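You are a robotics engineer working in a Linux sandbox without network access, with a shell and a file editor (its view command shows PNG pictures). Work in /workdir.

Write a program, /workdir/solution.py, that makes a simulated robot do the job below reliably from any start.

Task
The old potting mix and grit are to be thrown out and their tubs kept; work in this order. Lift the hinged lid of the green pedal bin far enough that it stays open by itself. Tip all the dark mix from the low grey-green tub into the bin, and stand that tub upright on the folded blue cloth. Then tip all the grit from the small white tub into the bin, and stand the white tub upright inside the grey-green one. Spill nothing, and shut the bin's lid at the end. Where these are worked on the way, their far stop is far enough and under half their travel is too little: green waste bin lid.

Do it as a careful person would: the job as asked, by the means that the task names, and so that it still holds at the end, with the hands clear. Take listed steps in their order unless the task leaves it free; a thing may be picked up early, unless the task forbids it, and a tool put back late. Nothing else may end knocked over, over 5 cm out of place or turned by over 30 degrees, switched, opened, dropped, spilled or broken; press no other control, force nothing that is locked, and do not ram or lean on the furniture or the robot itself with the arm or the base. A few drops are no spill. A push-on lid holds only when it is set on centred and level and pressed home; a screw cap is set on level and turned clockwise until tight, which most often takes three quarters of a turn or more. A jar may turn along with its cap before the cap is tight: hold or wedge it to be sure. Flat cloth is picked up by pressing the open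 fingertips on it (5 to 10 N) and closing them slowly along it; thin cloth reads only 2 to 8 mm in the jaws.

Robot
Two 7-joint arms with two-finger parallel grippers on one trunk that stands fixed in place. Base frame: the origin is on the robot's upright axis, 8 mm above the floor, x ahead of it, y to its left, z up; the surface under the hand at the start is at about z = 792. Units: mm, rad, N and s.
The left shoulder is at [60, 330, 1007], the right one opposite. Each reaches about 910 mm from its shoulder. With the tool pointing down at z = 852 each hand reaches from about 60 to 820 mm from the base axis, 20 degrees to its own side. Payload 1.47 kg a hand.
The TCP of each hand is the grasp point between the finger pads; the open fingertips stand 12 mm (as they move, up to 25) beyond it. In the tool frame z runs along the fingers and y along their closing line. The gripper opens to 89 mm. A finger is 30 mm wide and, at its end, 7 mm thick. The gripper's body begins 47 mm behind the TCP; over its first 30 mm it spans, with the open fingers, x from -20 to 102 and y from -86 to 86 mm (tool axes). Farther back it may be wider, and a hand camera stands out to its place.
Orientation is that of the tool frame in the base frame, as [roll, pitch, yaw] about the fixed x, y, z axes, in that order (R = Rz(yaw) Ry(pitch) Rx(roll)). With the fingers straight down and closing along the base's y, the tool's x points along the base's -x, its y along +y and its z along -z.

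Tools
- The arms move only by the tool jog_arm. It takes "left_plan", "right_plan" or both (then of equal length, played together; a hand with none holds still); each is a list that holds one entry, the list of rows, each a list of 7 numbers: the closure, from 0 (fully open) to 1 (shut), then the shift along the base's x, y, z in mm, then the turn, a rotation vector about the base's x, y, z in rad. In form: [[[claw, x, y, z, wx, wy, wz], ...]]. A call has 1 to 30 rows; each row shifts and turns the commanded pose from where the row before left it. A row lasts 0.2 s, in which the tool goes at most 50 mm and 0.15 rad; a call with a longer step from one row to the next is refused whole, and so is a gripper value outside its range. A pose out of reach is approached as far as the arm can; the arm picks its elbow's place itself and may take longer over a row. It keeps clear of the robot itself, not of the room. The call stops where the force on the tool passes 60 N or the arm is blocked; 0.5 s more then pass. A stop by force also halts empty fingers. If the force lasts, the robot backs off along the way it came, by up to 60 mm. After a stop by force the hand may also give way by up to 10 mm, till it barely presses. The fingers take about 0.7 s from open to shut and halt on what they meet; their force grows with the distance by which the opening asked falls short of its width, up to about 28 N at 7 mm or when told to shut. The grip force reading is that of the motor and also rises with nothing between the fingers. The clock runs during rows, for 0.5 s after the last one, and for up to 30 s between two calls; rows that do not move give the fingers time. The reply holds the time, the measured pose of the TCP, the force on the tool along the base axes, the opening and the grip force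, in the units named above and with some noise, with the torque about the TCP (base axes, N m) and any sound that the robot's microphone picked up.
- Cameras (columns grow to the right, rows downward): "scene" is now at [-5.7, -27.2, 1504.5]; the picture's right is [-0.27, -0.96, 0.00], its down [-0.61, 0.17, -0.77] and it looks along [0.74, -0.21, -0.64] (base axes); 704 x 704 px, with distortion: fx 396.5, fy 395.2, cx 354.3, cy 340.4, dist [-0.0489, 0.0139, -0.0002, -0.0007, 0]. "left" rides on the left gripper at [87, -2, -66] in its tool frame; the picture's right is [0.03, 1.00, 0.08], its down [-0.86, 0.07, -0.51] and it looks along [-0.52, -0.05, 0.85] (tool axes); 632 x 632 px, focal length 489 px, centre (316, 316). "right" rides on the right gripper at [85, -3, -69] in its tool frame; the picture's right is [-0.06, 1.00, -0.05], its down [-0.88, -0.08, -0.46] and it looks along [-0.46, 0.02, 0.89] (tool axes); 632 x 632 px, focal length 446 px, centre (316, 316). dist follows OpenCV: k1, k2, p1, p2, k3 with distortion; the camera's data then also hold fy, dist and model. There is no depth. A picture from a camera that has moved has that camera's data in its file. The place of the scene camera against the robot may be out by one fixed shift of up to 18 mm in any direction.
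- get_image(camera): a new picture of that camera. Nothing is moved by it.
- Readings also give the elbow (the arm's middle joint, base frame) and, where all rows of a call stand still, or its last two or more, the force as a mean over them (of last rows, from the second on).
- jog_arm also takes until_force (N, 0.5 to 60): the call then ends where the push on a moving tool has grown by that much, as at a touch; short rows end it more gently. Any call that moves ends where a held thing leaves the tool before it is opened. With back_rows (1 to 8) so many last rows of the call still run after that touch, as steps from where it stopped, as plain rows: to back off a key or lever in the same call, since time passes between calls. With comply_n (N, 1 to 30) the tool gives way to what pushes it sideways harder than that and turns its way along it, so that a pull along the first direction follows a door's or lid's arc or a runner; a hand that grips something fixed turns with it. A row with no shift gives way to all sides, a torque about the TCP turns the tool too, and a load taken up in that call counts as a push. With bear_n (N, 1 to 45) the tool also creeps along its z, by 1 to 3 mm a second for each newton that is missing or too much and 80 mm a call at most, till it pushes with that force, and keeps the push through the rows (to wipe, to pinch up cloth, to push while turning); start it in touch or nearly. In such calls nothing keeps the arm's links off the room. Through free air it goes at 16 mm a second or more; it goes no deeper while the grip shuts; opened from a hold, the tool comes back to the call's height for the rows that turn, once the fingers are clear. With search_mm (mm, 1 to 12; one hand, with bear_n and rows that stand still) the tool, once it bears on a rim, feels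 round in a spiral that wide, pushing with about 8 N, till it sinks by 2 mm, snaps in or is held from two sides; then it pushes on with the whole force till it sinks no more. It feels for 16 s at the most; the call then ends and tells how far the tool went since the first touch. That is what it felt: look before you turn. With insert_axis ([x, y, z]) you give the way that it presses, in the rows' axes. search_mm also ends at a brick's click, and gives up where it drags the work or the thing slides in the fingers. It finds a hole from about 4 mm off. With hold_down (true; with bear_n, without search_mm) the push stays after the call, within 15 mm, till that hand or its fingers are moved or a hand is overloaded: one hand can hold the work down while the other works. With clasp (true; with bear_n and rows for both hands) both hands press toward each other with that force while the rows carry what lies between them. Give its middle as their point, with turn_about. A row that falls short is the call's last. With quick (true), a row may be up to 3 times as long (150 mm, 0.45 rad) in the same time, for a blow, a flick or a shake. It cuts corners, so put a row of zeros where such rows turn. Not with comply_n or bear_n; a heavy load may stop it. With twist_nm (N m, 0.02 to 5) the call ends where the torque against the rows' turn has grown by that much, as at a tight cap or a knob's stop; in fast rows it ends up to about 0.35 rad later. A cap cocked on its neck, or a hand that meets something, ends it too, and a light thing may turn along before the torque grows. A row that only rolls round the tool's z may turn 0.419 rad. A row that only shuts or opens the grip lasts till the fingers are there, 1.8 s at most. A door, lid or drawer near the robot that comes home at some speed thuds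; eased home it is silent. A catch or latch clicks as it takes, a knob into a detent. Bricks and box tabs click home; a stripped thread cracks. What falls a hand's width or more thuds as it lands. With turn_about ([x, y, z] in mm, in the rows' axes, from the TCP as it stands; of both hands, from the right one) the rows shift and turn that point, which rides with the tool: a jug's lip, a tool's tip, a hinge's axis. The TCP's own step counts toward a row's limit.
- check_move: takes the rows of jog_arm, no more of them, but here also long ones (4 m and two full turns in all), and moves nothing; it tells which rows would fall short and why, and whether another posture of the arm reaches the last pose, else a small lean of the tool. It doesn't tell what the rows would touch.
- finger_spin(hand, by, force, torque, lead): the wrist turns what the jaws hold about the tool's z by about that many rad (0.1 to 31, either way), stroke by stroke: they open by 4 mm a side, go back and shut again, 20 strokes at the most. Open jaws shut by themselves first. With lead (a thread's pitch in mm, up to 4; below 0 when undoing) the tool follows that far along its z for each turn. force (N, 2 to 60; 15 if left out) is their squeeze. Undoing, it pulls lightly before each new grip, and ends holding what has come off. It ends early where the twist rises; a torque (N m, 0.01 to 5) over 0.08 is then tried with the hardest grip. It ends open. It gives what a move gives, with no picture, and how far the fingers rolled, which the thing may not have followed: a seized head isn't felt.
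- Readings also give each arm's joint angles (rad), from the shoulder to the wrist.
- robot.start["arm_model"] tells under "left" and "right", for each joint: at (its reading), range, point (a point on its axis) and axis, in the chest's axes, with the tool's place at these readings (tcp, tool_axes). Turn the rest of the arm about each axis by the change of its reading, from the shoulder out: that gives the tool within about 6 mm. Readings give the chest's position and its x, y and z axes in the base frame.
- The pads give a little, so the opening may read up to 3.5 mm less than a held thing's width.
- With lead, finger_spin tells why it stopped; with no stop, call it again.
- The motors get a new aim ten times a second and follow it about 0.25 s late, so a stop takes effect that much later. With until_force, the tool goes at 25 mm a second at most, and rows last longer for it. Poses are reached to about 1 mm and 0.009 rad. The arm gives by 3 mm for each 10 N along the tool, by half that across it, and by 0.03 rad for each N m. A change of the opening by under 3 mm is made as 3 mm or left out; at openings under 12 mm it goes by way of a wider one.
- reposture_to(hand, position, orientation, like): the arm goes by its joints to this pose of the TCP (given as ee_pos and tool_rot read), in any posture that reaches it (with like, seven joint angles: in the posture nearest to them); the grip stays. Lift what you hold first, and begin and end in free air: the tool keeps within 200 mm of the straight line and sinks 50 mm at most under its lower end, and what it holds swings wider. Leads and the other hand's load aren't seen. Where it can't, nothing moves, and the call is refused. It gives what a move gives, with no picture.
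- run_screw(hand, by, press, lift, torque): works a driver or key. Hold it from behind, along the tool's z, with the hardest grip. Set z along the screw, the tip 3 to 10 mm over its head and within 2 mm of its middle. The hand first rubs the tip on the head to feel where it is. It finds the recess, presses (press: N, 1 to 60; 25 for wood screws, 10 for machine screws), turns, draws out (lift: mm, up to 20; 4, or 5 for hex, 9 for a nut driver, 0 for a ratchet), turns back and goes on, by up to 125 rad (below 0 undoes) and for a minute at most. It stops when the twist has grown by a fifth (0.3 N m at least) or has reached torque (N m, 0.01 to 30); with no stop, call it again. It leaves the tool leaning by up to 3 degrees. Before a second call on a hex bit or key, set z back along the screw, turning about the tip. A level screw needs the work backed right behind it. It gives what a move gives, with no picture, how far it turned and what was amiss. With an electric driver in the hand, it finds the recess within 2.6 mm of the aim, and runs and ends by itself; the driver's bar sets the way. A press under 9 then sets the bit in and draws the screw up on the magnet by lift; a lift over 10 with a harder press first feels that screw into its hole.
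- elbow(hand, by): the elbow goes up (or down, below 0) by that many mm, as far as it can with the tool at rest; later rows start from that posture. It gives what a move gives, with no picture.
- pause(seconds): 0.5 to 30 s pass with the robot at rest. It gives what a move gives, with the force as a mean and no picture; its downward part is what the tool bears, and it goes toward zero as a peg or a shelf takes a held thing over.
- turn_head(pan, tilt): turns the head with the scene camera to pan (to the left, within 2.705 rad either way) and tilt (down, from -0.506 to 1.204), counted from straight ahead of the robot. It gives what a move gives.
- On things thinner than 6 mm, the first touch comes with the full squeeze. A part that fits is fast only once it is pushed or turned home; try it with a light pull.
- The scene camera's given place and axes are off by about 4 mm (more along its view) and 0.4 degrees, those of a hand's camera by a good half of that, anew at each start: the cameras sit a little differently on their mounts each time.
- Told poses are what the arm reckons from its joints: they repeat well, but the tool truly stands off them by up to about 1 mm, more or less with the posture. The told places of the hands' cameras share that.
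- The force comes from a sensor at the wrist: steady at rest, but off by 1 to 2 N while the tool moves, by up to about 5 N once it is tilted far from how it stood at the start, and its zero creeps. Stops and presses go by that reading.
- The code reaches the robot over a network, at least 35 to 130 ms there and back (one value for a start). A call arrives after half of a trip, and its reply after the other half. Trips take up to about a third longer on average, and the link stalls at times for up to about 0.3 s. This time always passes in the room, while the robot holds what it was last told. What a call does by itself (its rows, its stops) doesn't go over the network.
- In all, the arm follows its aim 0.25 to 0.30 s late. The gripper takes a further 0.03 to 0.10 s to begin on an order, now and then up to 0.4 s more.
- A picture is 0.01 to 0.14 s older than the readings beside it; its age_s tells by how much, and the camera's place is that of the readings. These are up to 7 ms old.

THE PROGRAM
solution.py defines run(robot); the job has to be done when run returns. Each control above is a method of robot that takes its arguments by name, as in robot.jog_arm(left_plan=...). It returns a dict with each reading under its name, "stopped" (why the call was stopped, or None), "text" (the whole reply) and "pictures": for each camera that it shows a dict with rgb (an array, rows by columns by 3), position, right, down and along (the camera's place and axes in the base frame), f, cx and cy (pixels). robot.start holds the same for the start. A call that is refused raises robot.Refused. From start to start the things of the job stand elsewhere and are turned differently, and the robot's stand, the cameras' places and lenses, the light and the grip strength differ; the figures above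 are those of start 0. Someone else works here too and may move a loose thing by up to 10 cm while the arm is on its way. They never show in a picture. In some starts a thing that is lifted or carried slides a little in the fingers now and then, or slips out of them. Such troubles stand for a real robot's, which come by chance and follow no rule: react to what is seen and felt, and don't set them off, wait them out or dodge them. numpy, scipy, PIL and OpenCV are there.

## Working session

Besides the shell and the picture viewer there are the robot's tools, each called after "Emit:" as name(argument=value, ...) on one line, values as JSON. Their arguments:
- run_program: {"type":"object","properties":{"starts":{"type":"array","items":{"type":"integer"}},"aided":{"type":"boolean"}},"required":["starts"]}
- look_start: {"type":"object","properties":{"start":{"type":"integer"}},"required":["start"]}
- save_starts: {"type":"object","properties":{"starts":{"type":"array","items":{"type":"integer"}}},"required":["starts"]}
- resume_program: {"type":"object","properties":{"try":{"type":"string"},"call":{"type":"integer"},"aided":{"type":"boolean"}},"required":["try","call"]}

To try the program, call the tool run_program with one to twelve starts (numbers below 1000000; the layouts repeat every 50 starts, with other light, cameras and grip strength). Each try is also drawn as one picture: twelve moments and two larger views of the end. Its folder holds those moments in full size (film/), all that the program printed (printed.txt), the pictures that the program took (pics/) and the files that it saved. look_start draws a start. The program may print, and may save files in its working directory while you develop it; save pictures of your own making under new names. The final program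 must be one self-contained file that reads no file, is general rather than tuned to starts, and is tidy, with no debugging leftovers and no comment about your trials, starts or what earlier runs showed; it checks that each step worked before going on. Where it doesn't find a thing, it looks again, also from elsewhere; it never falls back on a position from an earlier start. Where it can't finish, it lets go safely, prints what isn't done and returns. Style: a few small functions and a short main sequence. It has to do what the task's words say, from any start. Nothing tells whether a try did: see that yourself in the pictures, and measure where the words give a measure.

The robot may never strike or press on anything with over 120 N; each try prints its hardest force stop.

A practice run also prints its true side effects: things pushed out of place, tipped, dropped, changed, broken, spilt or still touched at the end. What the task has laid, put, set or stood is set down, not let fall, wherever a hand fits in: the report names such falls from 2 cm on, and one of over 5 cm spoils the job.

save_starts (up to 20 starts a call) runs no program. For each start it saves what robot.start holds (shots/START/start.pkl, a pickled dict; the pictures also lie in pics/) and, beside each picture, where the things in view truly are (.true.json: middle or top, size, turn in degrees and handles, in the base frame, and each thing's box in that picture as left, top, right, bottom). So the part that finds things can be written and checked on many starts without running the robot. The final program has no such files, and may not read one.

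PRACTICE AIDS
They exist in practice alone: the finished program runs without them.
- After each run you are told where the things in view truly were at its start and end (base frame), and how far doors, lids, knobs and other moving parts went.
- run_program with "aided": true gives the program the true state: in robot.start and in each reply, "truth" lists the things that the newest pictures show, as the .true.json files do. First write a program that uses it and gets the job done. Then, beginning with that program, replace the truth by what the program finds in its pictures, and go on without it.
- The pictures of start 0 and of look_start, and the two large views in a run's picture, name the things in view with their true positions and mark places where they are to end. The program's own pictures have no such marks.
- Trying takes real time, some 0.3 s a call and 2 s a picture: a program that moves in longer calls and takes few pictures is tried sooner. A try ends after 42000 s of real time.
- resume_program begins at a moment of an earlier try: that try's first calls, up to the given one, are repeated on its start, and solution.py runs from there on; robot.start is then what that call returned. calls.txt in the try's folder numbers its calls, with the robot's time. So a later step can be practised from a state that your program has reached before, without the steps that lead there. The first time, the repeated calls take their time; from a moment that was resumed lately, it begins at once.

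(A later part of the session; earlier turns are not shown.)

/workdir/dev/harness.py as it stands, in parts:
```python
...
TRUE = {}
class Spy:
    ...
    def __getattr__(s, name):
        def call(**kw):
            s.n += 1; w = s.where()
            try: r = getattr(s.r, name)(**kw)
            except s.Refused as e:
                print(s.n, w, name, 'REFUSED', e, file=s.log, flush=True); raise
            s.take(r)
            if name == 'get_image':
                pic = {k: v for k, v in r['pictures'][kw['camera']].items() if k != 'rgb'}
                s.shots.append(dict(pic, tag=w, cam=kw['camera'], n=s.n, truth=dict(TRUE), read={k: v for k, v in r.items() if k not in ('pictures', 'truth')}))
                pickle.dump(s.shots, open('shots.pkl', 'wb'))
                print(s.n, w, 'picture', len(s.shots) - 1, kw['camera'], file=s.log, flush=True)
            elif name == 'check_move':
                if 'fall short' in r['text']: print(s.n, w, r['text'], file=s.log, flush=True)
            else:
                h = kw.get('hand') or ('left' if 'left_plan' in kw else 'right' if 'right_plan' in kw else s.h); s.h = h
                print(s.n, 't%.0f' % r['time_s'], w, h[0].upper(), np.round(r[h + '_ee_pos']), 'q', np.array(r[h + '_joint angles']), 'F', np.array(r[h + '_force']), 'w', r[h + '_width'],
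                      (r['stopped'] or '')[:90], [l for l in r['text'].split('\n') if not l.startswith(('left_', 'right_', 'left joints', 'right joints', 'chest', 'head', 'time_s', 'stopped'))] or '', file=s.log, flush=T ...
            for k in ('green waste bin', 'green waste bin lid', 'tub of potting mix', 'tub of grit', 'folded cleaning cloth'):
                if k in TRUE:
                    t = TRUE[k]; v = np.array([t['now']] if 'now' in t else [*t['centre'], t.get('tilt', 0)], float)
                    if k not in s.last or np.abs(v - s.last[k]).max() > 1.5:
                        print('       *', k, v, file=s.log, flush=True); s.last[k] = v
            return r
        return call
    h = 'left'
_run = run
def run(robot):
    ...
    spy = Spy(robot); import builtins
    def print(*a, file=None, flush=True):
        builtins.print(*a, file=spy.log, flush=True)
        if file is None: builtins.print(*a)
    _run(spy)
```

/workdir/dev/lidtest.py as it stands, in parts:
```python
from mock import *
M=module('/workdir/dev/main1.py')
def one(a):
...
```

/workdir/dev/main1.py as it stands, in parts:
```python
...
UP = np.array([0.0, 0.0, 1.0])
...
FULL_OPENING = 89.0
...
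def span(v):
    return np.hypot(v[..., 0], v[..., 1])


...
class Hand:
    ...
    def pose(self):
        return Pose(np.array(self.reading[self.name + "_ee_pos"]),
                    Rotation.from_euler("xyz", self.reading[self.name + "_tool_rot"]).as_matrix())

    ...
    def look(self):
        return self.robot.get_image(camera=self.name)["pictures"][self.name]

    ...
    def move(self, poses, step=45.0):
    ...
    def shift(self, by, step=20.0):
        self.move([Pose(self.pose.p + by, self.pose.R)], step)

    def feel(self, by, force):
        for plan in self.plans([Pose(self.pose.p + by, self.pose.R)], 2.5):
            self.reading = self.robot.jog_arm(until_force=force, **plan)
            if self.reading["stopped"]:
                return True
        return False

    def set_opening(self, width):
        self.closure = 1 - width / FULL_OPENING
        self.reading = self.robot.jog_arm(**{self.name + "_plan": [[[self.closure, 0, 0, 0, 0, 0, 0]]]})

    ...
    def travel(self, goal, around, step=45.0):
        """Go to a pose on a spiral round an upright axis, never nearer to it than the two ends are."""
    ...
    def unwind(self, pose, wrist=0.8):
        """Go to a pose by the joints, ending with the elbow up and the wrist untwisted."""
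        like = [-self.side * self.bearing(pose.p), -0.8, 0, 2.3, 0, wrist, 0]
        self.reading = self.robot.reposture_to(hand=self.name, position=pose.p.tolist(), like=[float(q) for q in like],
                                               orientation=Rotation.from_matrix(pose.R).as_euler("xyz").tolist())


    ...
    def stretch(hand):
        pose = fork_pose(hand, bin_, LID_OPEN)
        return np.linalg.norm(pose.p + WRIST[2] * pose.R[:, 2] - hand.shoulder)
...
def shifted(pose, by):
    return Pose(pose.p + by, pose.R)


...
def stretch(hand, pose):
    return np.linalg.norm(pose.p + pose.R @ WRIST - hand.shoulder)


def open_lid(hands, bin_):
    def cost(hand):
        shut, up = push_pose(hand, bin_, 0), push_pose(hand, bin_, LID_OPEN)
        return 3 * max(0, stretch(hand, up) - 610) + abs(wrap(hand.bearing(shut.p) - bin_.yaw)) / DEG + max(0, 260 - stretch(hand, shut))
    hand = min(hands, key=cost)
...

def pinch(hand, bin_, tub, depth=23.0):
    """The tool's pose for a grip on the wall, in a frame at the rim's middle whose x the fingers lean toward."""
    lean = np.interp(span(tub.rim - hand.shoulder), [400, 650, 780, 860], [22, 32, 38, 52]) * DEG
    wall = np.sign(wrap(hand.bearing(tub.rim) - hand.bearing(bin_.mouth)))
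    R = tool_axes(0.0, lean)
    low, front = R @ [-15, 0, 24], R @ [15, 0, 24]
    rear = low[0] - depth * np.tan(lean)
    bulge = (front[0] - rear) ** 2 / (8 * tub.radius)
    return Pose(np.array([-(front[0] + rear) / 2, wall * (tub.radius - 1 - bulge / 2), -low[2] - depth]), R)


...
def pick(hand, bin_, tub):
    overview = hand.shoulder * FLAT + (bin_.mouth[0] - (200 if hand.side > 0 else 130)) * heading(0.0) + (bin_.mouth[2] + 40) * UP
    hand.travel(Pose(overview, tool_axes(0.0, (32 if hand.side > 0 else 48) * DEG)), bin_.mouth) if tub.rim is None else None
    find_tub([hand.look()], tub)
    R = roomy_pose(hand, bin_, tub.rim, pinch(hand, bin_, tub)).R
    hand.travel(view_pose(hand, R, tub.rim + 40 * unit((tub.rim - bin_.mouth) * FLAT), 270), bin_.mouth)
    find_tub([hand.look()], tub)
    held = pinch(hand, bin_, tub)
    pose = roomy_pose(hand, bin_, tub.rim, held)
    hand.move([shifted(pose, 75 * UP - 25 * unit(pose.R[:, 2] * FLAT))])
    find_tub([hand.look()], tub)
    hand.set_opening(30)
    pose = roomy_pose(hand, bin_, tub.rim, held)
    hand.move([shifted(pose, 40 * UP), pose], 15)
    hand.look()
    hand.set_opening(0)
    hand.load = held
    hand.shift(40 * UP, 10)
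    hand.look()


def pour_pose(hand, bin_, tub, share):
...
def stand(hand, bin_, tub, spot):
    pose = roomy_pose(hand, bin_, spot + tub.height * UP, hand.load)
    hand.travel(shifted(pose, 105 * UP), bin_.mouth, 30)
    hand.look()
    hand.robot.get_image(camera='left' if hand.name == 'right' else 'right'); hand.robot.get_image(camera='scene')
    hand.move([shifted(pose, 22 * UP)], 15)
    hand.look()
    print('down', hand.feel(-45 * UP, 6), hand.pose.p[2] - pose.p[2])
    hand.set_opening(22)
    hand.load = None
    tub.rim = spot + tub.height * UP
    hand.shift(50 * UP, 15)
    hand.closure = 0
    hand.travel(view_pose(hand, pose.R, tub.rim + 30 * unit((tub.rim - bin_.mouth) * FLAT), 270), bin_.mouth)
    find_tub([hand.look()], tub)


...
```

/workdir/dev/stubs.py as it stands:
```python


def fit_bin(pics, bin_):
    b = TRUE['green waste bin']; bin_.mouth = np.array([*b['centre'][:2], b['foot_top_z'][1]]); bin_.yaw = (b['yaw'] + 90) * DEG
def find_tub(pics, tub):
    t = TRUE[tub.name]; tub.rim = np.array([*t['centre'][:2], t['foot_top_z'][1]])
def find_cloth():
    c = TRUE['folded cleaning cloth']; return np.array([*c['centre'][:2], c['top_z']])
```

Emit:
run_program(starts=[1,2,3,5,6,7,8,9,10,11,12,36], aided=true)

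```text
start 1: the program ran to its end; ended at 231 s after 198 calls; force stops 0; side effects: none; picture: runs/009_start1/film.png
truly, at the start (base frame, mm): green waste bin lid middle [716.0, 69.0, 1168.0], turned to -0.0 degrees (shut 0.0, open 94.0); tub of potting mix middle [898.0, -299.0, 836.0], turned 141.0 degrees; green waste bin middle [717.0, 69.0, 977.0], turned -99.0 degrees; folded cleaning cloth middle [634.0, -398.0, 814.0]; tub of grit middle [590.0, 375.0, 842.0], turned 92.0 degrees
truly, at the end (base frame, mm): green waste bin lid middle [717.0, 70.0, 1168.0], turned to -0.0 degrees (shut 0.0, open 94.0); tub of potting mix middle [636.0, -397.0, 850.0], turned 129.0 degrees; green waste bin middle [718.0, 70.0, 977.0], turned -99.0 degrees; folded cleaning cloth middle [634.0, -397.0, 813.0]; tub of grit middle [635.0, -397.0, 860.0], turned 23.0 degrees; soil tub top [636.0, -397.0, 823.0], turned 129.0 degrees
truly, parts that move: green waste bin lid turns from 0 (shut) to 94 (open) degrees: -0 at the start, -0 to 94 on the way, -0 at the end; green waste bin pedal turns from 0 (shut) to 6 (open) degrees: -0 at the start, -0 to -0 on the way, -0 at the end
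second push
down True -8.57179857028018
down True 1.394379133933512
down True -4.281648508426315
pressed True -11.400000000000091

start 2: the program ran to its end; ended at 217 s after 194 calls; force stops 0; side effects: none; picture: runs/009_start2/film.png
truly, at the start (base frame, mm): green waste bin lid middle [567.0, 0.0, 1164.0], turned to -0.0 degrees (shut 0.0, open 94.0); tub of potting mix middle [619.0, -343.0, 832.0], turned -150.0 degrees; green waste bin middle [568.0, 0.0, 973.0], turned -83.0 degrees; folded cleaning cloth middle [368.0, -422.0, 810.0]; tub of grit middle [461.0, 279.0, 838.0], turned 44.0 degrees; soil tub top [619.0, -343.0, 805.0], turned -150.0 degrees
truly, at the end (base frame, mm): green waste bin lid middle [568.0, 0.0, 1164.0], turned to -0.0 degrees (shut 0.0, open 94.0); tub of potting mix middle [373.0, -422.0, 846.0], turned -142.0 degrees; green waste bin middle [569.0, 0.0, 973.0], turned -83.0 degrees; folded cleaning cloth middle [368.0, -422.0, 808.0]; tub of grit middle [373.0, -420.0, 856.0], turned -67.0 degrees; soil tub top [373.0, -422.0, 818.0], turned -142.0 degrees
truly, parts that move: green waste bin lid turns from 0 (shut) to 94 (open) degrees: -0 at the start, -0 to 94 on the way, -0 at the end; green waste bin pedal turns from 0 (shut) to 6 (open) degrees: -0 at the start, -0 to -0 on the way, -0 at the end
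down True -2.844872148040622
down True 1.214046100264568
down True -6.095959606072142
pressed True -11.200000000000045

start 3: the program ran to its end; ended at 233 s after 196 calls; force stops 0; side effects: none; picture: runs/009_start3/film.png
truly, at the start (base frame, mm): green waste bin lid middle [599.0, 18.0, 1157.0], turned to -0.0 degrees (shut 0.0, open 94.0); tub of potting mix middle [687.0, -245.0, 825.0], turned -83.0 degrees; green waste bin middle [600.0, 18.0, 966.0], turned -81.0 degrees; folded cleaning cloth middle [502.0, -456.0, 803.0]; tub of grit middle [406.0, 260.0, 831.0], turned 172.0 degrees; soil tub top [687.0, -245.0, 798.0], turned -83.0 degrees
truly, at the end (base frame, mm): green waste bin lid middle [602.0, 15.0, 1157.0], turned to -0.0 degrees (shut 0.0, open 94.0); tub of potting mix middle [504.0, -459.0, 839.0], turned -111.0 degrees; green waste bin middle [603.0, 15.0, 966.0], turned -82.0 degrees; folded cleaning cloth middle [502.0, -456.0, 802.0]; tub of grit middle [506.0, -457.0, 849.0], turned 117.0 degrees
truly, parts that move: green waste bin lid turns from 0 (shut) to 94 (open) degrees: -0 at the start, -0 to 94 on the way, -0 at the end; green waste bin pedal turns from 0 (shut) to 6 (open) degrees: -0 at the start, -0 to -0 on the way, -0 at the end
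down True -4.299855462867413
down True 0.3284885891584963
down True -5.301920484453035
pressed True -11.099999999999909

start 5: the program ran to its end; ended at 223 s after 192 calls; force stops 0; side effects: none; picture: runs/009_start5/film.png
truly, at the start (base frame, mm): green waste bin lid middle [595.0, -49.0, 1155.0], turned to -0.0 degrees (shut 0.0, open 94.0); tub of potting mix middle [697.0, -482.0, 823.0], turned -163.0 degrees; green waste bin middle [596.0, -49.0, 964.0], turned -77.0 degrees; folded cleaning cloth middle [399.0, -498.0, 801.0]; tub of grit middle [627.0, 209.0, 829.0], turned -36.0 degrees; soil tub top [697.0, -482.0, 796.0], turned -163.0 degrees
truly, at the end (base frame, mm): green waste bin lid middle [596.0, -49.0, 1155.0], turned to -0.0 degrees (shut 0.0, open 94.0); tub of potting mix middle [399.0, -502.0, 836.0], turned -161.0 degrees; green waste bin middle [597.0, -49.0, 964.0], turned -78.0 degrees; folded cleaning cloth middle [399.0, -498.0, 800.0]; tub of grit middle [400.0, -500.0, 847.0], turned -143.0 degrees
truly, parts that move: green waste bin lid turns from 0 (shut) to 94 (open) degrees: -0 at the start, -0 to 94 on the way, -0 at the end; green waste bin pedal turns from 0 (shut) to 6 (open) degrees: -0 at the start, -0 to -0 on the way, -0 at the end
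down True -3.301715204734819
down True 0.4319910584590616
down True -2.982459811746139
pressed True -11.599999999999909

start 6: the program ran to its end; ended at 224 s after 192 calls; force stops 0; side effects: none; picture: runs/009_start6/film.png
truly, at the start (base frame, mm): green waste bin lid middle [611.0, 93.0, 1170.0], turned to -0.0 degrees (shut 0.0, open 94.0); tub of potting mix middle [768.0, -130.0, 838.0], turned -111.0 degrees; green waste bin middle [612.0, 93.0, 979.0], turned -94.0 degrees; folded cleaning cloth middle [502.0, -275.0, 816.0]; tub of grit middle [493.0, 451.0, 844.0], turned -60.0 degrees; soil tub top [768.0, -130.0, 811.0], turned -111.0 degrees
truly, at the end (base frame, mm): green waste bin lid middle [611.0, 94.0, 1170.0], turned to -0.0 degrees (shut 0.0, open 94.0); tub of potting mix middle [503.0, -274.0, 852.0], turned -123.0 degrees; green waste bin middle [613.0, 94.0, 979.0], turned -94.0 degrees; folded cleaning cloth middle [502.0, -274.0, 815.0]; tub of grit middle [503.0, -273.0, 862.0], turned -130.0 degrees
truly, parts that move: green waste bin lid turns from 0 (shut) to 94 (open) degrees: -0 at the start, -0 to 94 on the way, -0 at the end; green waste bin pedal turns from 0 (shut) to 6 (open) degrees: -0 at the start, -0 to -0 on the way, -0 at the end
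down True -6.934703188068511
down True 0.5749922924447901
down True -3.057039944249709
pressed True -11.200000000000045

start 7: the program ran to its end; ended at 212 s after 192 calls; force stops 0; side effects: none; picture: runs/009_start7/film.png
truly, at the start (base frame, mm): green waste bin lid middle [636.0, 69.0, 1158.0], turned to -0.0 degrees (shut 0.0, open 94.0); tub of potting mix middle [734.0, -252.0, 826.0], turned 34.0 degrees; green waste bin middle [637.0, 69.0, 967.0], turned -83.0 degrees; folded cleaning cloth middle [476.0, -349.0, 804.0]; tub of grit middle [438.0, 198.0, 833.0], turned -32.0 degrees; soil tub top [734.0, -252.0, 799.0], turned 34.0 degrees
truly, at the end (base frame, mm): green waste bin lid middle [637.0, 66.0, 1158.0], turned to -0.0 degrees (shut 0.0, open 94.0); tub of potting mix middle [477.0, -349.0, 840.0], turned 26.0 degrees; green waste bin middle [638.0, 66.0, 967.0], turned -84.0 degrees; folded cleaning cloth middle [477.0, -347.0, 803.0]; tub of grit middle [476.0, -348.0, 850.0], turned -86.0 degrees; soil tub top [477.0, -349.0, 813.0], turned 26.0 degrees
truly, parts that move: green waste bin lid turns from 0 (shut) to 94 (open) degrees: -0 at the start, -0 to 94 on the way, -0 at the end; green waste bin pedal turns from 0 (shut) to 6 (open) degrees: -0 at the start, -0 to -0 on the way, -0 at the end
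down True -7.094437146217956
down True 1.0266344414339983
down True -3.662169316859945
pressed True -10.700000000000045

start 8: the program ran to its end; ended at 207 s after 194 calls; force stops 0; side effects: none; picture: runs/009_start8/film.png
truly, at the start (base frame, mm): green waste bin lid middle [575.0, 18.0, 1167.0], turned to -0.0 degrees (shut 0.0, open 94.0); tub of potting mix middle [727.0, -388.0, 835.0], turned 82.0 degrees; green waste bin middle [576.0, 18.0, 976.0], turned -80.0 degrees; folded cleaning cloth middle [392.0, -260.0, 813.0]; tub of grit middle [475.0, 316.0, 841.0], turned 72.0 degrees; soil tub top [727.0, -388.0, 808.0], turned 82.0 degrees
truly, at the end (base frame, mm): green waste bin lid middle [576.0, 17.0, 1167.0], turned to -0.0 degrees (shut 0.0, open 94.0); tub of potting mix middle [395.0, -261.0, 848.0], turned 126.0 degrees; green waste bin middle [577.0, 17.0, 976.0], turned -80.0 degrees; folded cleaning cloth middle [391.0, -259.0, 811.0]; tub of grit middle [397.0, -260.0, 859.0], turned -14.0 degrees; soil tub top [395.0, -261.0, 821.0], turned 126.0 degrees
truly, parts that move: green waste bin lid turns from 0 (shut) to 94 (open) degrees: -0 at the start, -0 to 94 on the way, -0 at the end; green waste bin pedal turns from 0 (shut) to 6 (open) degrees: -0 at the start, -0 to -0 on the way, -0 at the end
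down True -4.298487447688785
down True 0.2777630570541305
down True -1.9007711187618952
pressed True -11.400000000000091

start 9: the program ran to its end; ended at 226 s after 196 calls; force stops 0; side effects: none; picture: runs/009_start9/film.png
truly, at the start (base frame, mm): green waste bin lid middle [607.0, 44.0, 1157.0], turned to -0.0 degrees (shut 0.0, open 94.0); tub of potting mix middle [747.0, -282.0, 825.0], turned -130.0 degrees; green waste bin middle [608.0, 44.0, 966.0], turned -90.0 degrees; folded cleaning cloth middle [485.0, -437.0, 803.0]; tub of grit middle [462.0, 334.0, 831.0], turned 125.0 degrees; soil tub top [747.0, -282.0, 798.0], turned -130.0 degrees
truly, at the end (base frame, mm): green waste bin lid middle [609.0, 44.0, 1157.0], turned to -0.0 degrees (shut 0.0, open 94.0); tub of potting mix middle [496.0, -437.0, 839.0], turned -148.0 degrees; green waste bin middle [610.0, 44.0, 966.0], turned -91.0 degrees; folded cleaning cloth middle [485.0, -436.0, 802.0]; tub of grit middle [493.0, -433.0, 849.0], turned 45.0 degrees
truly, parts that move: green waste bin lid turns from 0 (shut) to 94 (open) degrees: -0 at the start, -0 to 94 on the way, -0 at the end; green waste bin pedal turns from 0 (shut) to 6 (open) degrees: -0 at the start, -0 to -0 on the way, -0 at the end
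down True 7.111697455717035
down True 0.0215888908985562
down True -12.293986274357849
pressed True -11.099999999999909

start 10: the program ran to its end; ended at 225 s after 194 calls; force stops 0; side effects: none; picture: runs/009_start10/film.png
truly, at the start (base frame, mm): green waste bin lid middle [538.0, 138.0, 1173.0], turned to -0.0 degrees (shut 0.0, open 94.0); tub of potting mix middle [679.0, -56.0, 841.0], turned 88.0 degrees; green waste bin middle [539.0, 138.0, 982.0], turned -75.0 degrees; folded cleaning cloth middle [392.0, -132.0, 819.0]; tub of grit middle [472.0, 382.0, 847.0], turned 32.0 degrees; soil tub top [679.0, -56.0, 814.0], turned 88.0 degrees
truly, at the end (base frame, mm): green waste bin lid middle [539.0, 138.0, 1173.0], turned to -0.0 degrees (shut 0.0, open 94.0); tub of potting mix middle [396.0, -125.0, 856.0], turned 120.0 degrees; green waste bin middle [540.0, 138.0, 982.0], turned -76.0 degrees; folded cleaning cloth middle [391.0, -132.0, 818.0]; tub of grit middle [397.0, -122.0, 867.0], turned -38.0 degrees; soil tub top [397.0, -125.0, 829.0], turned 120.0 degrees
truly, parts that move: green waste bin lid turns from 0 (shut) to 94 (open) degrees: -0 at the start, -0 to 94 on the way, -0 at the end; green waste bin pedal turns from 0 (shut) to 6 (open) degrees: -0 at the start, -0 to -0 on the way, -0 at the end
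down True 7.804684237973106
down True 5.87737859879951
down True -7.150620568226373
pressed True -11.799999999999955

start 11: the program ran to its end; ended at 219 s after 194 calls; force stops 0; side effects: none; picture: runs/009_start11/film.png
truly, at the start (base frame, mm): green waste bin lid middle [546.0, 40.0, 1159.0], turned to -0.0 degrees (shut 0.0, open 94.0); tub of potting mix middle [660.0, -226.0, 827.0], turned 177.0 degrees; green waste bin middle [547.0, 40.0, 969.0], turned -70.0 degrees; folded cleaning cloth middle [432.0, -457.0, 806.0]; tub of grit middle [369.0, 176.0, 834.0], turned 137.0 degrees; soil tub top [660.0, -226.0, 800.0], turned 177.0 degrees
truly, at the end (base frame, mm): green waste bin lid middle [547.0, 40.0, 1159.0], turned to -0.0 degrees (shut 0.0, open 94.0); tub of potting mix middle [434.0, -456.0, 843.0], turned 159.0 degrees; green waste bin middle [548.0, 40.0, 969.0], turned -70.0 degrees; folded cleaning cloth middle [432.0, -456.0, 805.0]; tub of grit middle [395.0, 317.0, 834.0], turned 96.0 degrees; soil tub top [434.0, -457.0, 816.0], turned 159.0 degrees
truly, parts that move: green waste bin lid turns from 0 (shut) to 94 (open) degrees: -0 at the start, -0 to 94 on the way, -0 at the end; green waste bin pedal turns from 0 (shut) to 6 (open) degrees: -0 at the start, -0 to -0 on the way, -0 at the end
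down True -2.0902996917565133
down True 5.528488589158428
down False -23.40146604619804
pressed True -10.599999999999909

start 12: the program ran to its end; ended at 209 s after 195 calls; force stops 0; side effects: none; picture: runs/009_start12/film.png
truly, at the start (base frame, mm): green waste bin lid middle [626.0, -64.0, 1170.0], turned to -0.0 degrees (shut 0.0, open 94.0); tub of potting mix middle [695.0, -323.0, 838.0], turned 143.0 degrees; green waste bin middle [627.0, -64.0, 979.0], turned -97.0 degrees; folded cleaning cloth middle [446.0, -518.0, 816.0]; tub of grit middle [530.0, 197.0, 845.0], turned 94.0 degrees; soil tub top [695.0, -323.0, 811.0], turned 143.0 degrees
truly, at the end (base frame, mm): green waste bin lid middle [628.0, -58.0, 1170.0], turned to -0.0 degrees (shut 0.0, open 94.0); tub of potting mix middle [457.0, -520.0, 854.0], turned 118.0 degrees; green waste bin middle [629.0, -58.0, 979.0], turned -95.0 degrees; folded cleaning cloth middle [446.0, -517.0, 815.0]; tub of grit middle [461.0, -519.0, 865.0], turned 14.0 degrees
truly, parts that move: green waste bin lid turns from 0 (shut) to 94 (open) degrees: -0 at the start, -0 to 94 on the way, -0 at the end; green waste bin pedal turns from 0 (shut) to 6 (open) degrees: -0 at the start, -0 to -0 on the way, -0 at the end
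down True 10.299628343663358
down True 5.678153516414682
down True -6.290424479307262
pressed True -11.099999999999909

start 36: the program crashed; ended at 31 s after 27 calls; force stops 0; side effects: none; picture: runs/009_start36/film.png
truly, at the start (base frame, mm): green waste bin lid middle [574.0, 77.0, 1153.0], turned to -0.0 degrees (shut 0.0, open 94.0); tub of potting mix middle [652.0, -234.0, 821.0], turned -167.0 degrees; green waste bin middle [575.0, 77.0, 963.0], turned -108.0 degrees; folded cleaning cloth middle [414.0, -313.0, 800.0]; tub of grit middle [504.0, 508.0, 828.0], turned -40.0 degrees; soil tub top [652.0, -234.0, 794.0], turned -167.0 degrees
truly, at the end (base frame, mm): green waste bin lid middle [716.0, 32.0, 1264.0], turned to 94.0 degrees (shut 0.0, open 94.0); tub of potting mix middle [652.0, -234.0, 821.0], turned -167.0 degrees; green waste bin middle [575.0, 78.0, 963.0], turned -108.0 degrees; folded cleaning cloth middle [414.0, -313.0, 800.0]; tub of grit middle [504.0, 508.0, 828.0], turned -40.0 degrees; soil tub top [652.0, -234.0, 794.0], turned -167.0 degrees; small clay saucer middle [983.0, -5.0, 1501.0], turned -89.0 degrees; small clay saucer middle [982.0, 135.0, 1501.0], turned -89.0 degrees; nursery pot middle [985.0, -135.0, 1530.0], turned -89.0 degrees
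truly, parts that move: green waste bin lid turns from 0 (shut) to 94 (open) degrees: -0 at the start, -0 to 94 on the way, 94 at the end; green waste bin pedal turns from 0 (shut) to 6 (open) degrees: -0 at the start, -0 to -0 on the way, -0 at the end
Traceback (most recent call last):
  File "solution.py", line 436, in run
    _run(spy)
    ~~~~^^^^^
  File "solution.py", line 360, in run
    open_lid(hands, bin_)
    ~~~~~~~~^^^^^^^^^^^^^
  File "solution.py", line 233, in open_lid
    rest(hand, bin_)
    ~~~~^^^^^^^^^^^^
  File "solution.py", line 171, in rest
    hand.travel(pose, bin_.mouth)
    ~~~~~~~~~~~^^^^^^^^^^^^^^^^^^
  File "solution.py", line 154, in travel
    self.move(poses, step)
    ~~~~~~~~~^^^^^^^^^^^^^
  File "solution.py", line 120, in move
    raise Trouble(verdict)
<run_path>.Trouble: right hand would fall short: row 15 (row 15: joint 3, 6 at its end (1 is at the shoulder); short by 38.0 mm and 0.122 rad; another posture of the arm reaches the last pose)
```

```bash
cd /workdir && cat > dev/lg.sh <<'E'
#!/bin/bash
# compact log
grep -v ' picture ' $1/log.txt | sed -E 's/ q \[[^]]*\]//; s/stopped in row ([0-9]+) \([a-z]+ hand\):/STOP\1/; s/  +/ /g; s/>(travel|set_opening|wait|feel):[0-9]+//' | cut -c1-${2:-150}
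E
chmod +x dev/lg.sh; for s in 9 11; do echo == $s; dev/lg.sh runs/009_start$s | sed -n '/pick:298/,/shut_lid/p' | grep -v 'rest:\|pick:28[0-9]\|pick:294' | tr '\n' '~' | sed 's/~ \*/ */g; s/tub of //g' | tr '~' '\n'; done
```

```text
== 9
49 t49 pick:298 R [ 739. -347. 862.] F [ 0.2 -0.2 0.4] w 5.6 
51 t51 pick:300 R [ 740. -347. 902.] F [ 0.5 -0.1 -2. ] w 5.2  * potting mix [ 747. -287. 859. 6.]
54 t56 pour:321 R [ 423. -159. 1245.] F [ 0.6 -0.4 -1.9] w 4.4  * potting mix [ 406. -99. 1199. 7.]
58 t59 pour:324 R [ 622. -25. 1245.] F [ 0.3 -0.1 -1.9] w 4.4  * potting mix [ 604. 36. 1202. 18.]
60 t65 pour:325 R [ 620. 26. 1307.] F [ 0.4 -0.3 -0.8] w 4.4  * potting mix [ 657. 20. 1240. 86.]
62 t70 pour:325 R [ 586. 73. 1283.] F [ 0.5 -0.2 0.8] w 4.4  * potting mix [ 642. 25. 1266. 136.]
63 t72 pour:326 R [ 586. 73. 1283.] F [ 0.6 -0.3 0.7] w 4.4 
66 t78 pour:328 R [ 622. -24. 1246.] F [ 0.4 -0.1 0.1] w 4.0  * potting mix [ 605. 40. 1205. 22.]
69 t80 pour:330 R [ 423. -161. 1246.] F [ 0.5 -0.1 -0.1] w 3.6  * potting mix [ 412. -97. 1198. 14.]
71 t84 stand:335 R [ 455. -494. 984.] F [ 0.1 0.2 -0.3] w 3.6  * potting mix [ 494. -444. 936. 14.]
76 t87 stand:338 R [ 455. -494. 902.] F [ 0.4 -0.3 0.3] w 3.6  * potting mix [ 494. -443. 855. 14.]
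78 t89 stand:340 R [ 456. -494. 887.] F [ 0.2 -0.7 2.8] w 4.4 STOP10 the force on the tool changed by as much as was asked; the  * potting mix [ 494. -440. 846. 12.]
down True 7.111697455717035
79 t90 stand:341 R [ 455. -494. 886.] F [0.5 0.1 0. ] w 22.0  * potting mix [ 493. -435. 843. 4.]
81 t92 stand:344 R [ 456. -494. 937.] F [ 0.3 0. -0.1] w 22.0 
83 t93 stand:346 R [ 423. -443. 1041.] F [0.6 0.2 0.1] w 88.8 
95 t105 pick:292 L [429. 370. 950.] F [0. 0.4 0. ] w 88.4 
99 t108 pick:296 L [454. 372. 874.] F [ 0.3 0. -0.2] w 30.0 
101 t109 pick:298 L [454. 372. 874.] F [ 0.2 0. -0.1] w 7.6  * grit [464. 335. 832. 0.]
103 t111 pick:300 L [454. 372. 914.] F [ 0. 0.5 -0.6] w 7.6  * grit [464. 335. 872. 0.]
106 t115 pour:321 L [ 390. 202. 1253.] F [ 0.6 0.3 -1.3] w 7.6  * grit [ 382. 165. 1210. 0.]
110 t119 pour:324 L [ 602. 93. 1253.] F [ 0.1 0.2 -0.7] w 7.6  * grit [ 599. 52. 1212. 14.]
112 t126 pour:325 L [ 618. 60. 1258.] F [ 0.2 -0.2 -0.3] w 7.6  * grit [ 652. 78. 1216. 82.]
114 t131 pour:325 L [ 600. 29. 1287.] F [-0.3 -0.2 0. ] w 7.6  * grit [ 640. 70. 1288. 133.]
115 t133 pour:326 L [ 600. 29. 1287.] F [-0.2 -0.1 0.2] w 7.6 
118 t138 pour:328 L [ 603. 91. 1254.] F [ 0.3 -0.1 -0.6] w 7.6  * grit [ 600. 51. 1213. 14.]
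121 t141 pour:330 L [ 389. 202. 1252.] F [ 0.3 0. -0.2] w 7.6  * grit [ 381. 166. 1209. 1.]
123 t144 stand:335 L [451. 264. 979.] F [ 0. 0.3 -0.3] w 7.6  * grit [451. 227. 936. 2.]
128 t146 stand:338 L [452. 264. 896.] F [-0.1 0. -0.4] w 7.6  * grit [451. 227. 853. 1.]
130 t149 stand:340 L [452. 264. 874.] F [-0.2 -0.2 0.3] w 7.6 STOP12 the force on the tool changed by as much as was asked; the  * grit [451. 225. 831. 0.]
down True 0.0215888908985562
131 t150 stand:341 L [452. 264. 874.] F [ 0. -0.1 0.2] w 21.6 
133 t152 stand:344 L [451. 264. 924.] F [ 0.2 0.1 -0.4] w 21.6 
135 t153 stand:346 L [ 406. 252. 1043.] F [-0.2 -0.6 -0.4] w 88.8 
145 t162 pick:292 R [402. 219. 950.] F [ 0.4 -0.2 0. ] w 88.8 
149 t165 pick:296 R [416. 241. 874.] F [0.4 0. 0.3] w 29.6 
151 t166 pick:298 R [415. 241. 874.] F [0.3 0.1 0.8] w 8.4  * grit [449. 227. 831. 0.]
153 t168 pick:300 R [415. 241. 914.] F [ 0.3 0.1 -0.2] w 8.4  * grit [449. 227. 872. 0.]
156 t170 R [415. 241. 974.] F [ 0.6 0.1 -0.3] w 8.4  * grit [449. 227. 931. 0.]
158 t177 stand:335 R [ 419. -352. 1007.] F [0.3 0.1 0. ] w 8.4  * grit [ 422. -388. 964. 0.]
160 t178 stand:335 R [ 494. -396. 1010.] F [ 0.1 0.1 -0.1] w 8.4  * grit [ 494. -433. 967. 1.]
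165 t181 stand:338 R [ 493. -396. 924.] F [ 0.5 0.1 -0.2] w 8.4  * grit [ 493. -432. 881. 1.]
167 t185 stand:340 R [ 492. -396. 891.] F [0.1 0.1 1.8] w 8.4 STOP18 the force on the tool changed by as much as was asked; the  * potting mix [ 496. -437. 838. 0.] * grit [ 493. -433. 848. 0.]
down True -12.293986274357849
168 t186 stand:341 R [ 493. -396. 890.] F [0.5 0.1 0.2] w 22.4 
170 t188 stand:344 R [ 493. -396. 941.] F [0.4 0. 0.1] w 22.4 
172 t189 stand:346 R [ 428. -455. 1064.] F [0.5 0.1 0.1] w 88.8 
178 t195 shut_lid:241 L [ 264. 224. 1319.] F [-0.1 0. 0.5] w 58.0 
== 11
47 t48 pick:298 R [ 658. -290. 865.] F [-0.6 -0.2 1.1] w 7.0 
49 t50 pick:300 R [ 659. -291. 905.] F [ 0.3 0.2 -2.6] w 6.2  * potting mix [ 662. -228. 862. 5.]
52 t54 pour:321 R [ 372. -173. 1249.] F [ 0.1 0.2 -2.4] w 6.2  * potting mix [ 351. -115. 1207. 5.]
56 t57 pour:324 R [ 565. -28. 1249.] F [ 0.3 0.3 -2.7] w 6.2  * potting mix [ 542. 32. 1209. 15.]
58 t64 pour:325 R [ 559. 21. 1310.] F [ 0.2 0.1 -2.4] w 6.2  * potting mix [ 592. 17. 1242. 86.]
60 t68 pour:325 R [ 522. 67. 1286.] F [-0.3 0.2 -1.5] w 6.2  * potting mix [ 578. 24. 1266. 136.]
61 t70 pour:326 R [ 522. 67. 1286.] F [-0.1 0.1 -1.5] w 6.2 
64 t76 pour:328 R [ 564. -29. 1249.] F [ 0.2 0.4 -0.6] w 6.2  * potting mix [ 540. 31. 1210. 15.]
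67 t78 pour:330 R [ 373. -173. 1249.] F [ 0.3 0.3 -0.8] w 6.2  * potting mix [ 353. -114. 1207. 5.]
69 t82 stand:335 R [ 412. -519. 989.] F [ 0.2 0. -0.4] w 6.2  * potting mix [ 434. -460. 946. 4.]
74 t84 stand:338 R [ 412. -518. 905.] F [ 0.2 0. -0.6] w 6.2  * potting mix [ 434. -459. 863. 5.]
76 t88 stand:340 R [ 411. -518. 881.] F [ 0.4 -0.4 2.1] w 6.6 STOP13 the force on the tool changed by as much as was asked; the  * potting mix [ 434. -457. 842. 2.] * folded cleaning cloth [ 432. -456. 804. 0.]
down True -2.0902996917565133
77 t88 stand:341 R [ 412. -518. 880.] F [ 0.2 0.1 -0.2] w 21.8 
79 t90 stand:344 R [ 412. -518. 930.] F [ 0.1 -0.1 -0.5] w 21.8 
81 t91 stand:346 R [ 378. -475. 1048.] F [-0.1 0.1 -0.1] w 88.9 
94 t102 pick:292 L [331. 207. 951.] F [ 0.1 -0.2 0.2] w 88.9 
98 t105 pick:296 L [355. 212. 876.] F [0.1 0. 0.2] w 30.4 
100 t106 pick:298 L [355. 212. 876.] F [ 0.6 -0.1 0.3] w 8.2 
102 t108 pick:300 L [355. 212. 916.] F [ 0.2 -0.1 -1.2] w 7.4  * grit [370. 178. 874. 1.]
105 t111 pour:321 L [ 337. 210. 1256.] F [ 0.1 0. -0.9] w 7.4  * grit [ 330. 173. 1212. 4.]
109 t114 pour:324 L [ 543. 86. 1255.] F [ 0.3 -0.1 -1. ] w 7.4  * grit [ 539. 46. 1215. 17.]
111 t121 pour:325 L [ 556. 55. 1260.] F [ 0.1 0.1 -0.8] w 6.6  * grit [ 593. 68. 1218. 83.]
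113 t125 pour:325 L [ 536. 25. 1289.] F [ 0.4 -0.1 0.6] w 6.6  * grit [ 581. 62. 1290. 131.]
114 t127 pour:326 L [ 536. 25. 1289.] F [ 0.4 -0.2 0.3] w 6.6 
117 t133 pour:328 L [ 544. 87. 1255.] F [ 0.1 0.1 -0.2] w 6.6  * grit [ 542. 45. 1215. 21.]
120 t137 pour:330 L [ 338. 208. 1257.] F [-0.1 0.2 -0.3] w 6.6  * grit [ 331. 171. 1213. 7.]
122 t139 stand:335 L [403. 255. 980.] F [-0.2 0.2 -0.2] w 6.6  * grit [392. 219. 936. 7.]
127 t142 stand:338 L [403. 254. 898.] F [ 0. 0. -0.1] w 6.6  * grit [392. 219. 854. 7.]
129 t144 stand:340 L [404. 255. 881.] F [ 0. -0.3 -0.1] w 6.6 STOP10 the force on the tool changed by as much as was asked; the  * grit [393. 218. 838. 7.]
down True 5.528488589158428
130 t145 stand:341 L [404. 254. 881.] F [ 0.1 -0.1 -0.1] w 21.8  * grit [394. 218. 834. 0.]
132 t147 stand:344 L [404. 255. 932.] F [0.2 0.2 0. ] w 21.8 
134 t148 stand:346 L [ 347. 254. 1045.] F [-0.1 0.3 0.1] w 88.9 
144 t157 pick:292 R [346. 209. 952.] F [-0.1 0.3 -0.4] w 88.9 
148 t161 pick:296 R [358. 232. 876.] F [ 0. 0.3 -0.4] w 29.6  * grit [395. 317. 834. 0.]
150 t162 pick:298 R [357. 232. 876.] F [-0.1 0.4 -0.3] w 0.0 
152 t164 pick:300 R [357. 231. 916.] F [ 0.2 0.3 -0.3] w 0.0 
155 t166 R [356. 231. 976.] F [ 0.1 0.1 -0.3] w 0.0 
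157 t172 stand:335 R [ 328. -344. 1000.] F [ 0.3 0.5 -0.1] w 0.0 
159 t174 stand:335 R [ 448. -420. 1004.] F [ 0. -0.1 -0.1] w 0.0 
164 t176 stand:338 R [ 447. -421. 922.] F [ 0.4 0. -0.1] w 0.0 
166 t181 stand:340 R [ 446. -421. 876.] F [ 0.2 0.1 -0.2] w 0.0 
down False -23.40146604619804
167 t182 stand:341 R [ 446. -421. 876.] F [ 0.1 0. -0.1] w 21.8 
169 t184 stand:344 R [ 447. -421. 926.] F [ 0.2 0. -0.3] w 21.8 
171 t185 stand:346 R [ 381. -461. 1062.] F [-0.1 0.2 0.1] w 88.9 
176 t191 shut_lid:241 L [ 258. 213. 1321.] F [0.3 0. 0.1] w 57.7 
```

```bash
cd /workdir/dev && python3 - <<'E'
s=open('main1.py').read()
s=s.replace("depth=23.0","depth=34.0")
s=s.replace("""    hand.move([shifted(pose, 40 * UP), pose], 15)
    hand.look()
    hand.set_opening(0)
""","""    hand.move([shifted(pose, 50 * UP), shifted(pose, 17 * UP)], 15)
    hand.look()
    was = tub.rim
    find_tub([], tub)
    if span(was - tub.rim) > 8:
        print('moved')
        hand.shift(60 * UP); hand.set_opening(FULL_OPENING)
        return pick(hand, bin_, tub)
    hand.set_opening(12)
    print('dig', hand.feel(-17 * UP, 8), round(hand.pose.p[2] - pose.p[2]), end='; ')
    hand.set_opening(0)
""").replace("shifted(pose, 75 * UP - 25","shifted(pose, 85 * UP - 25")
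s=s.replace("""    hand.shift(40 * UP, 10)
    hand.look()
""","""    hand.shift(40 * UP, 10)
    hand.look()
    print('w', hand.opening, end='; ')
""")
s=s.replace("print('down', hand.feel(-45 * UP, 6), hand.pose.p[2] - pose.p[2])","print('down', hand.feel(-45 * UP, 6), round(hand.pose.p[2] - pose.p[2]), end='; ')")
s=s.replace("""    hand.travel(pose, bin_.mouth)
    hand.set_opening(FULL_OPENING)
""","""    try:
        hand.travel(pose, bin_.mouth)
    except Trouble:
        print('rest by joints')
        hand.unwind(pose)
    hand.set_opening(FULL_OPENING)
""")
s=s.replace("max(0, 260 - stretch(hand, shut))","max(0, 230 - stretch(hand, shut))")
open('main1.py','w').write(s)
s=open('harness.py').read()
s=s.replace("            return r\n        return call","""            for h in ('left', 'right'):
                if h + '_width' in r and 1 < r[h + '_width'] < 11.4:
                    for k in ('tub of potting mix', 'tub of grit'):
                        if k not in TRUE: continue
                        v = Rotation.from_euler('xyz', r[h + '_tool_rot']).inv().apply(np.subtract(TRUE[k]['centre'], r[h + '_ee_pos']))
                        if np.linalg.norm(v) < 120 and np.abs(v - s.last.get(h + k, 0)).max() > 2.5:
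                            print('       * INHAND', h, k, v.round(), 'w', r[h + '_width'], w, file=s.log, flush=True); s.last[h + k] = v
            return r
        return call""")
s=s.replace("def print(*a, file=None, flush=True):","def print(*a, file=None, flush=True, end='\\n'):").replace("builtins.print(*a)\n","builtins.print(*a, end=end)\n")
s=s.replace("    _run(spy)\n","    try: _run(spy)\n    except Trouble as e: print('TROUBLE', e)\n")
open('harness.py','w').write(s)
E
cat main1.py stubs.py harness.py > ../solution.py
```

```text
(no output)
```

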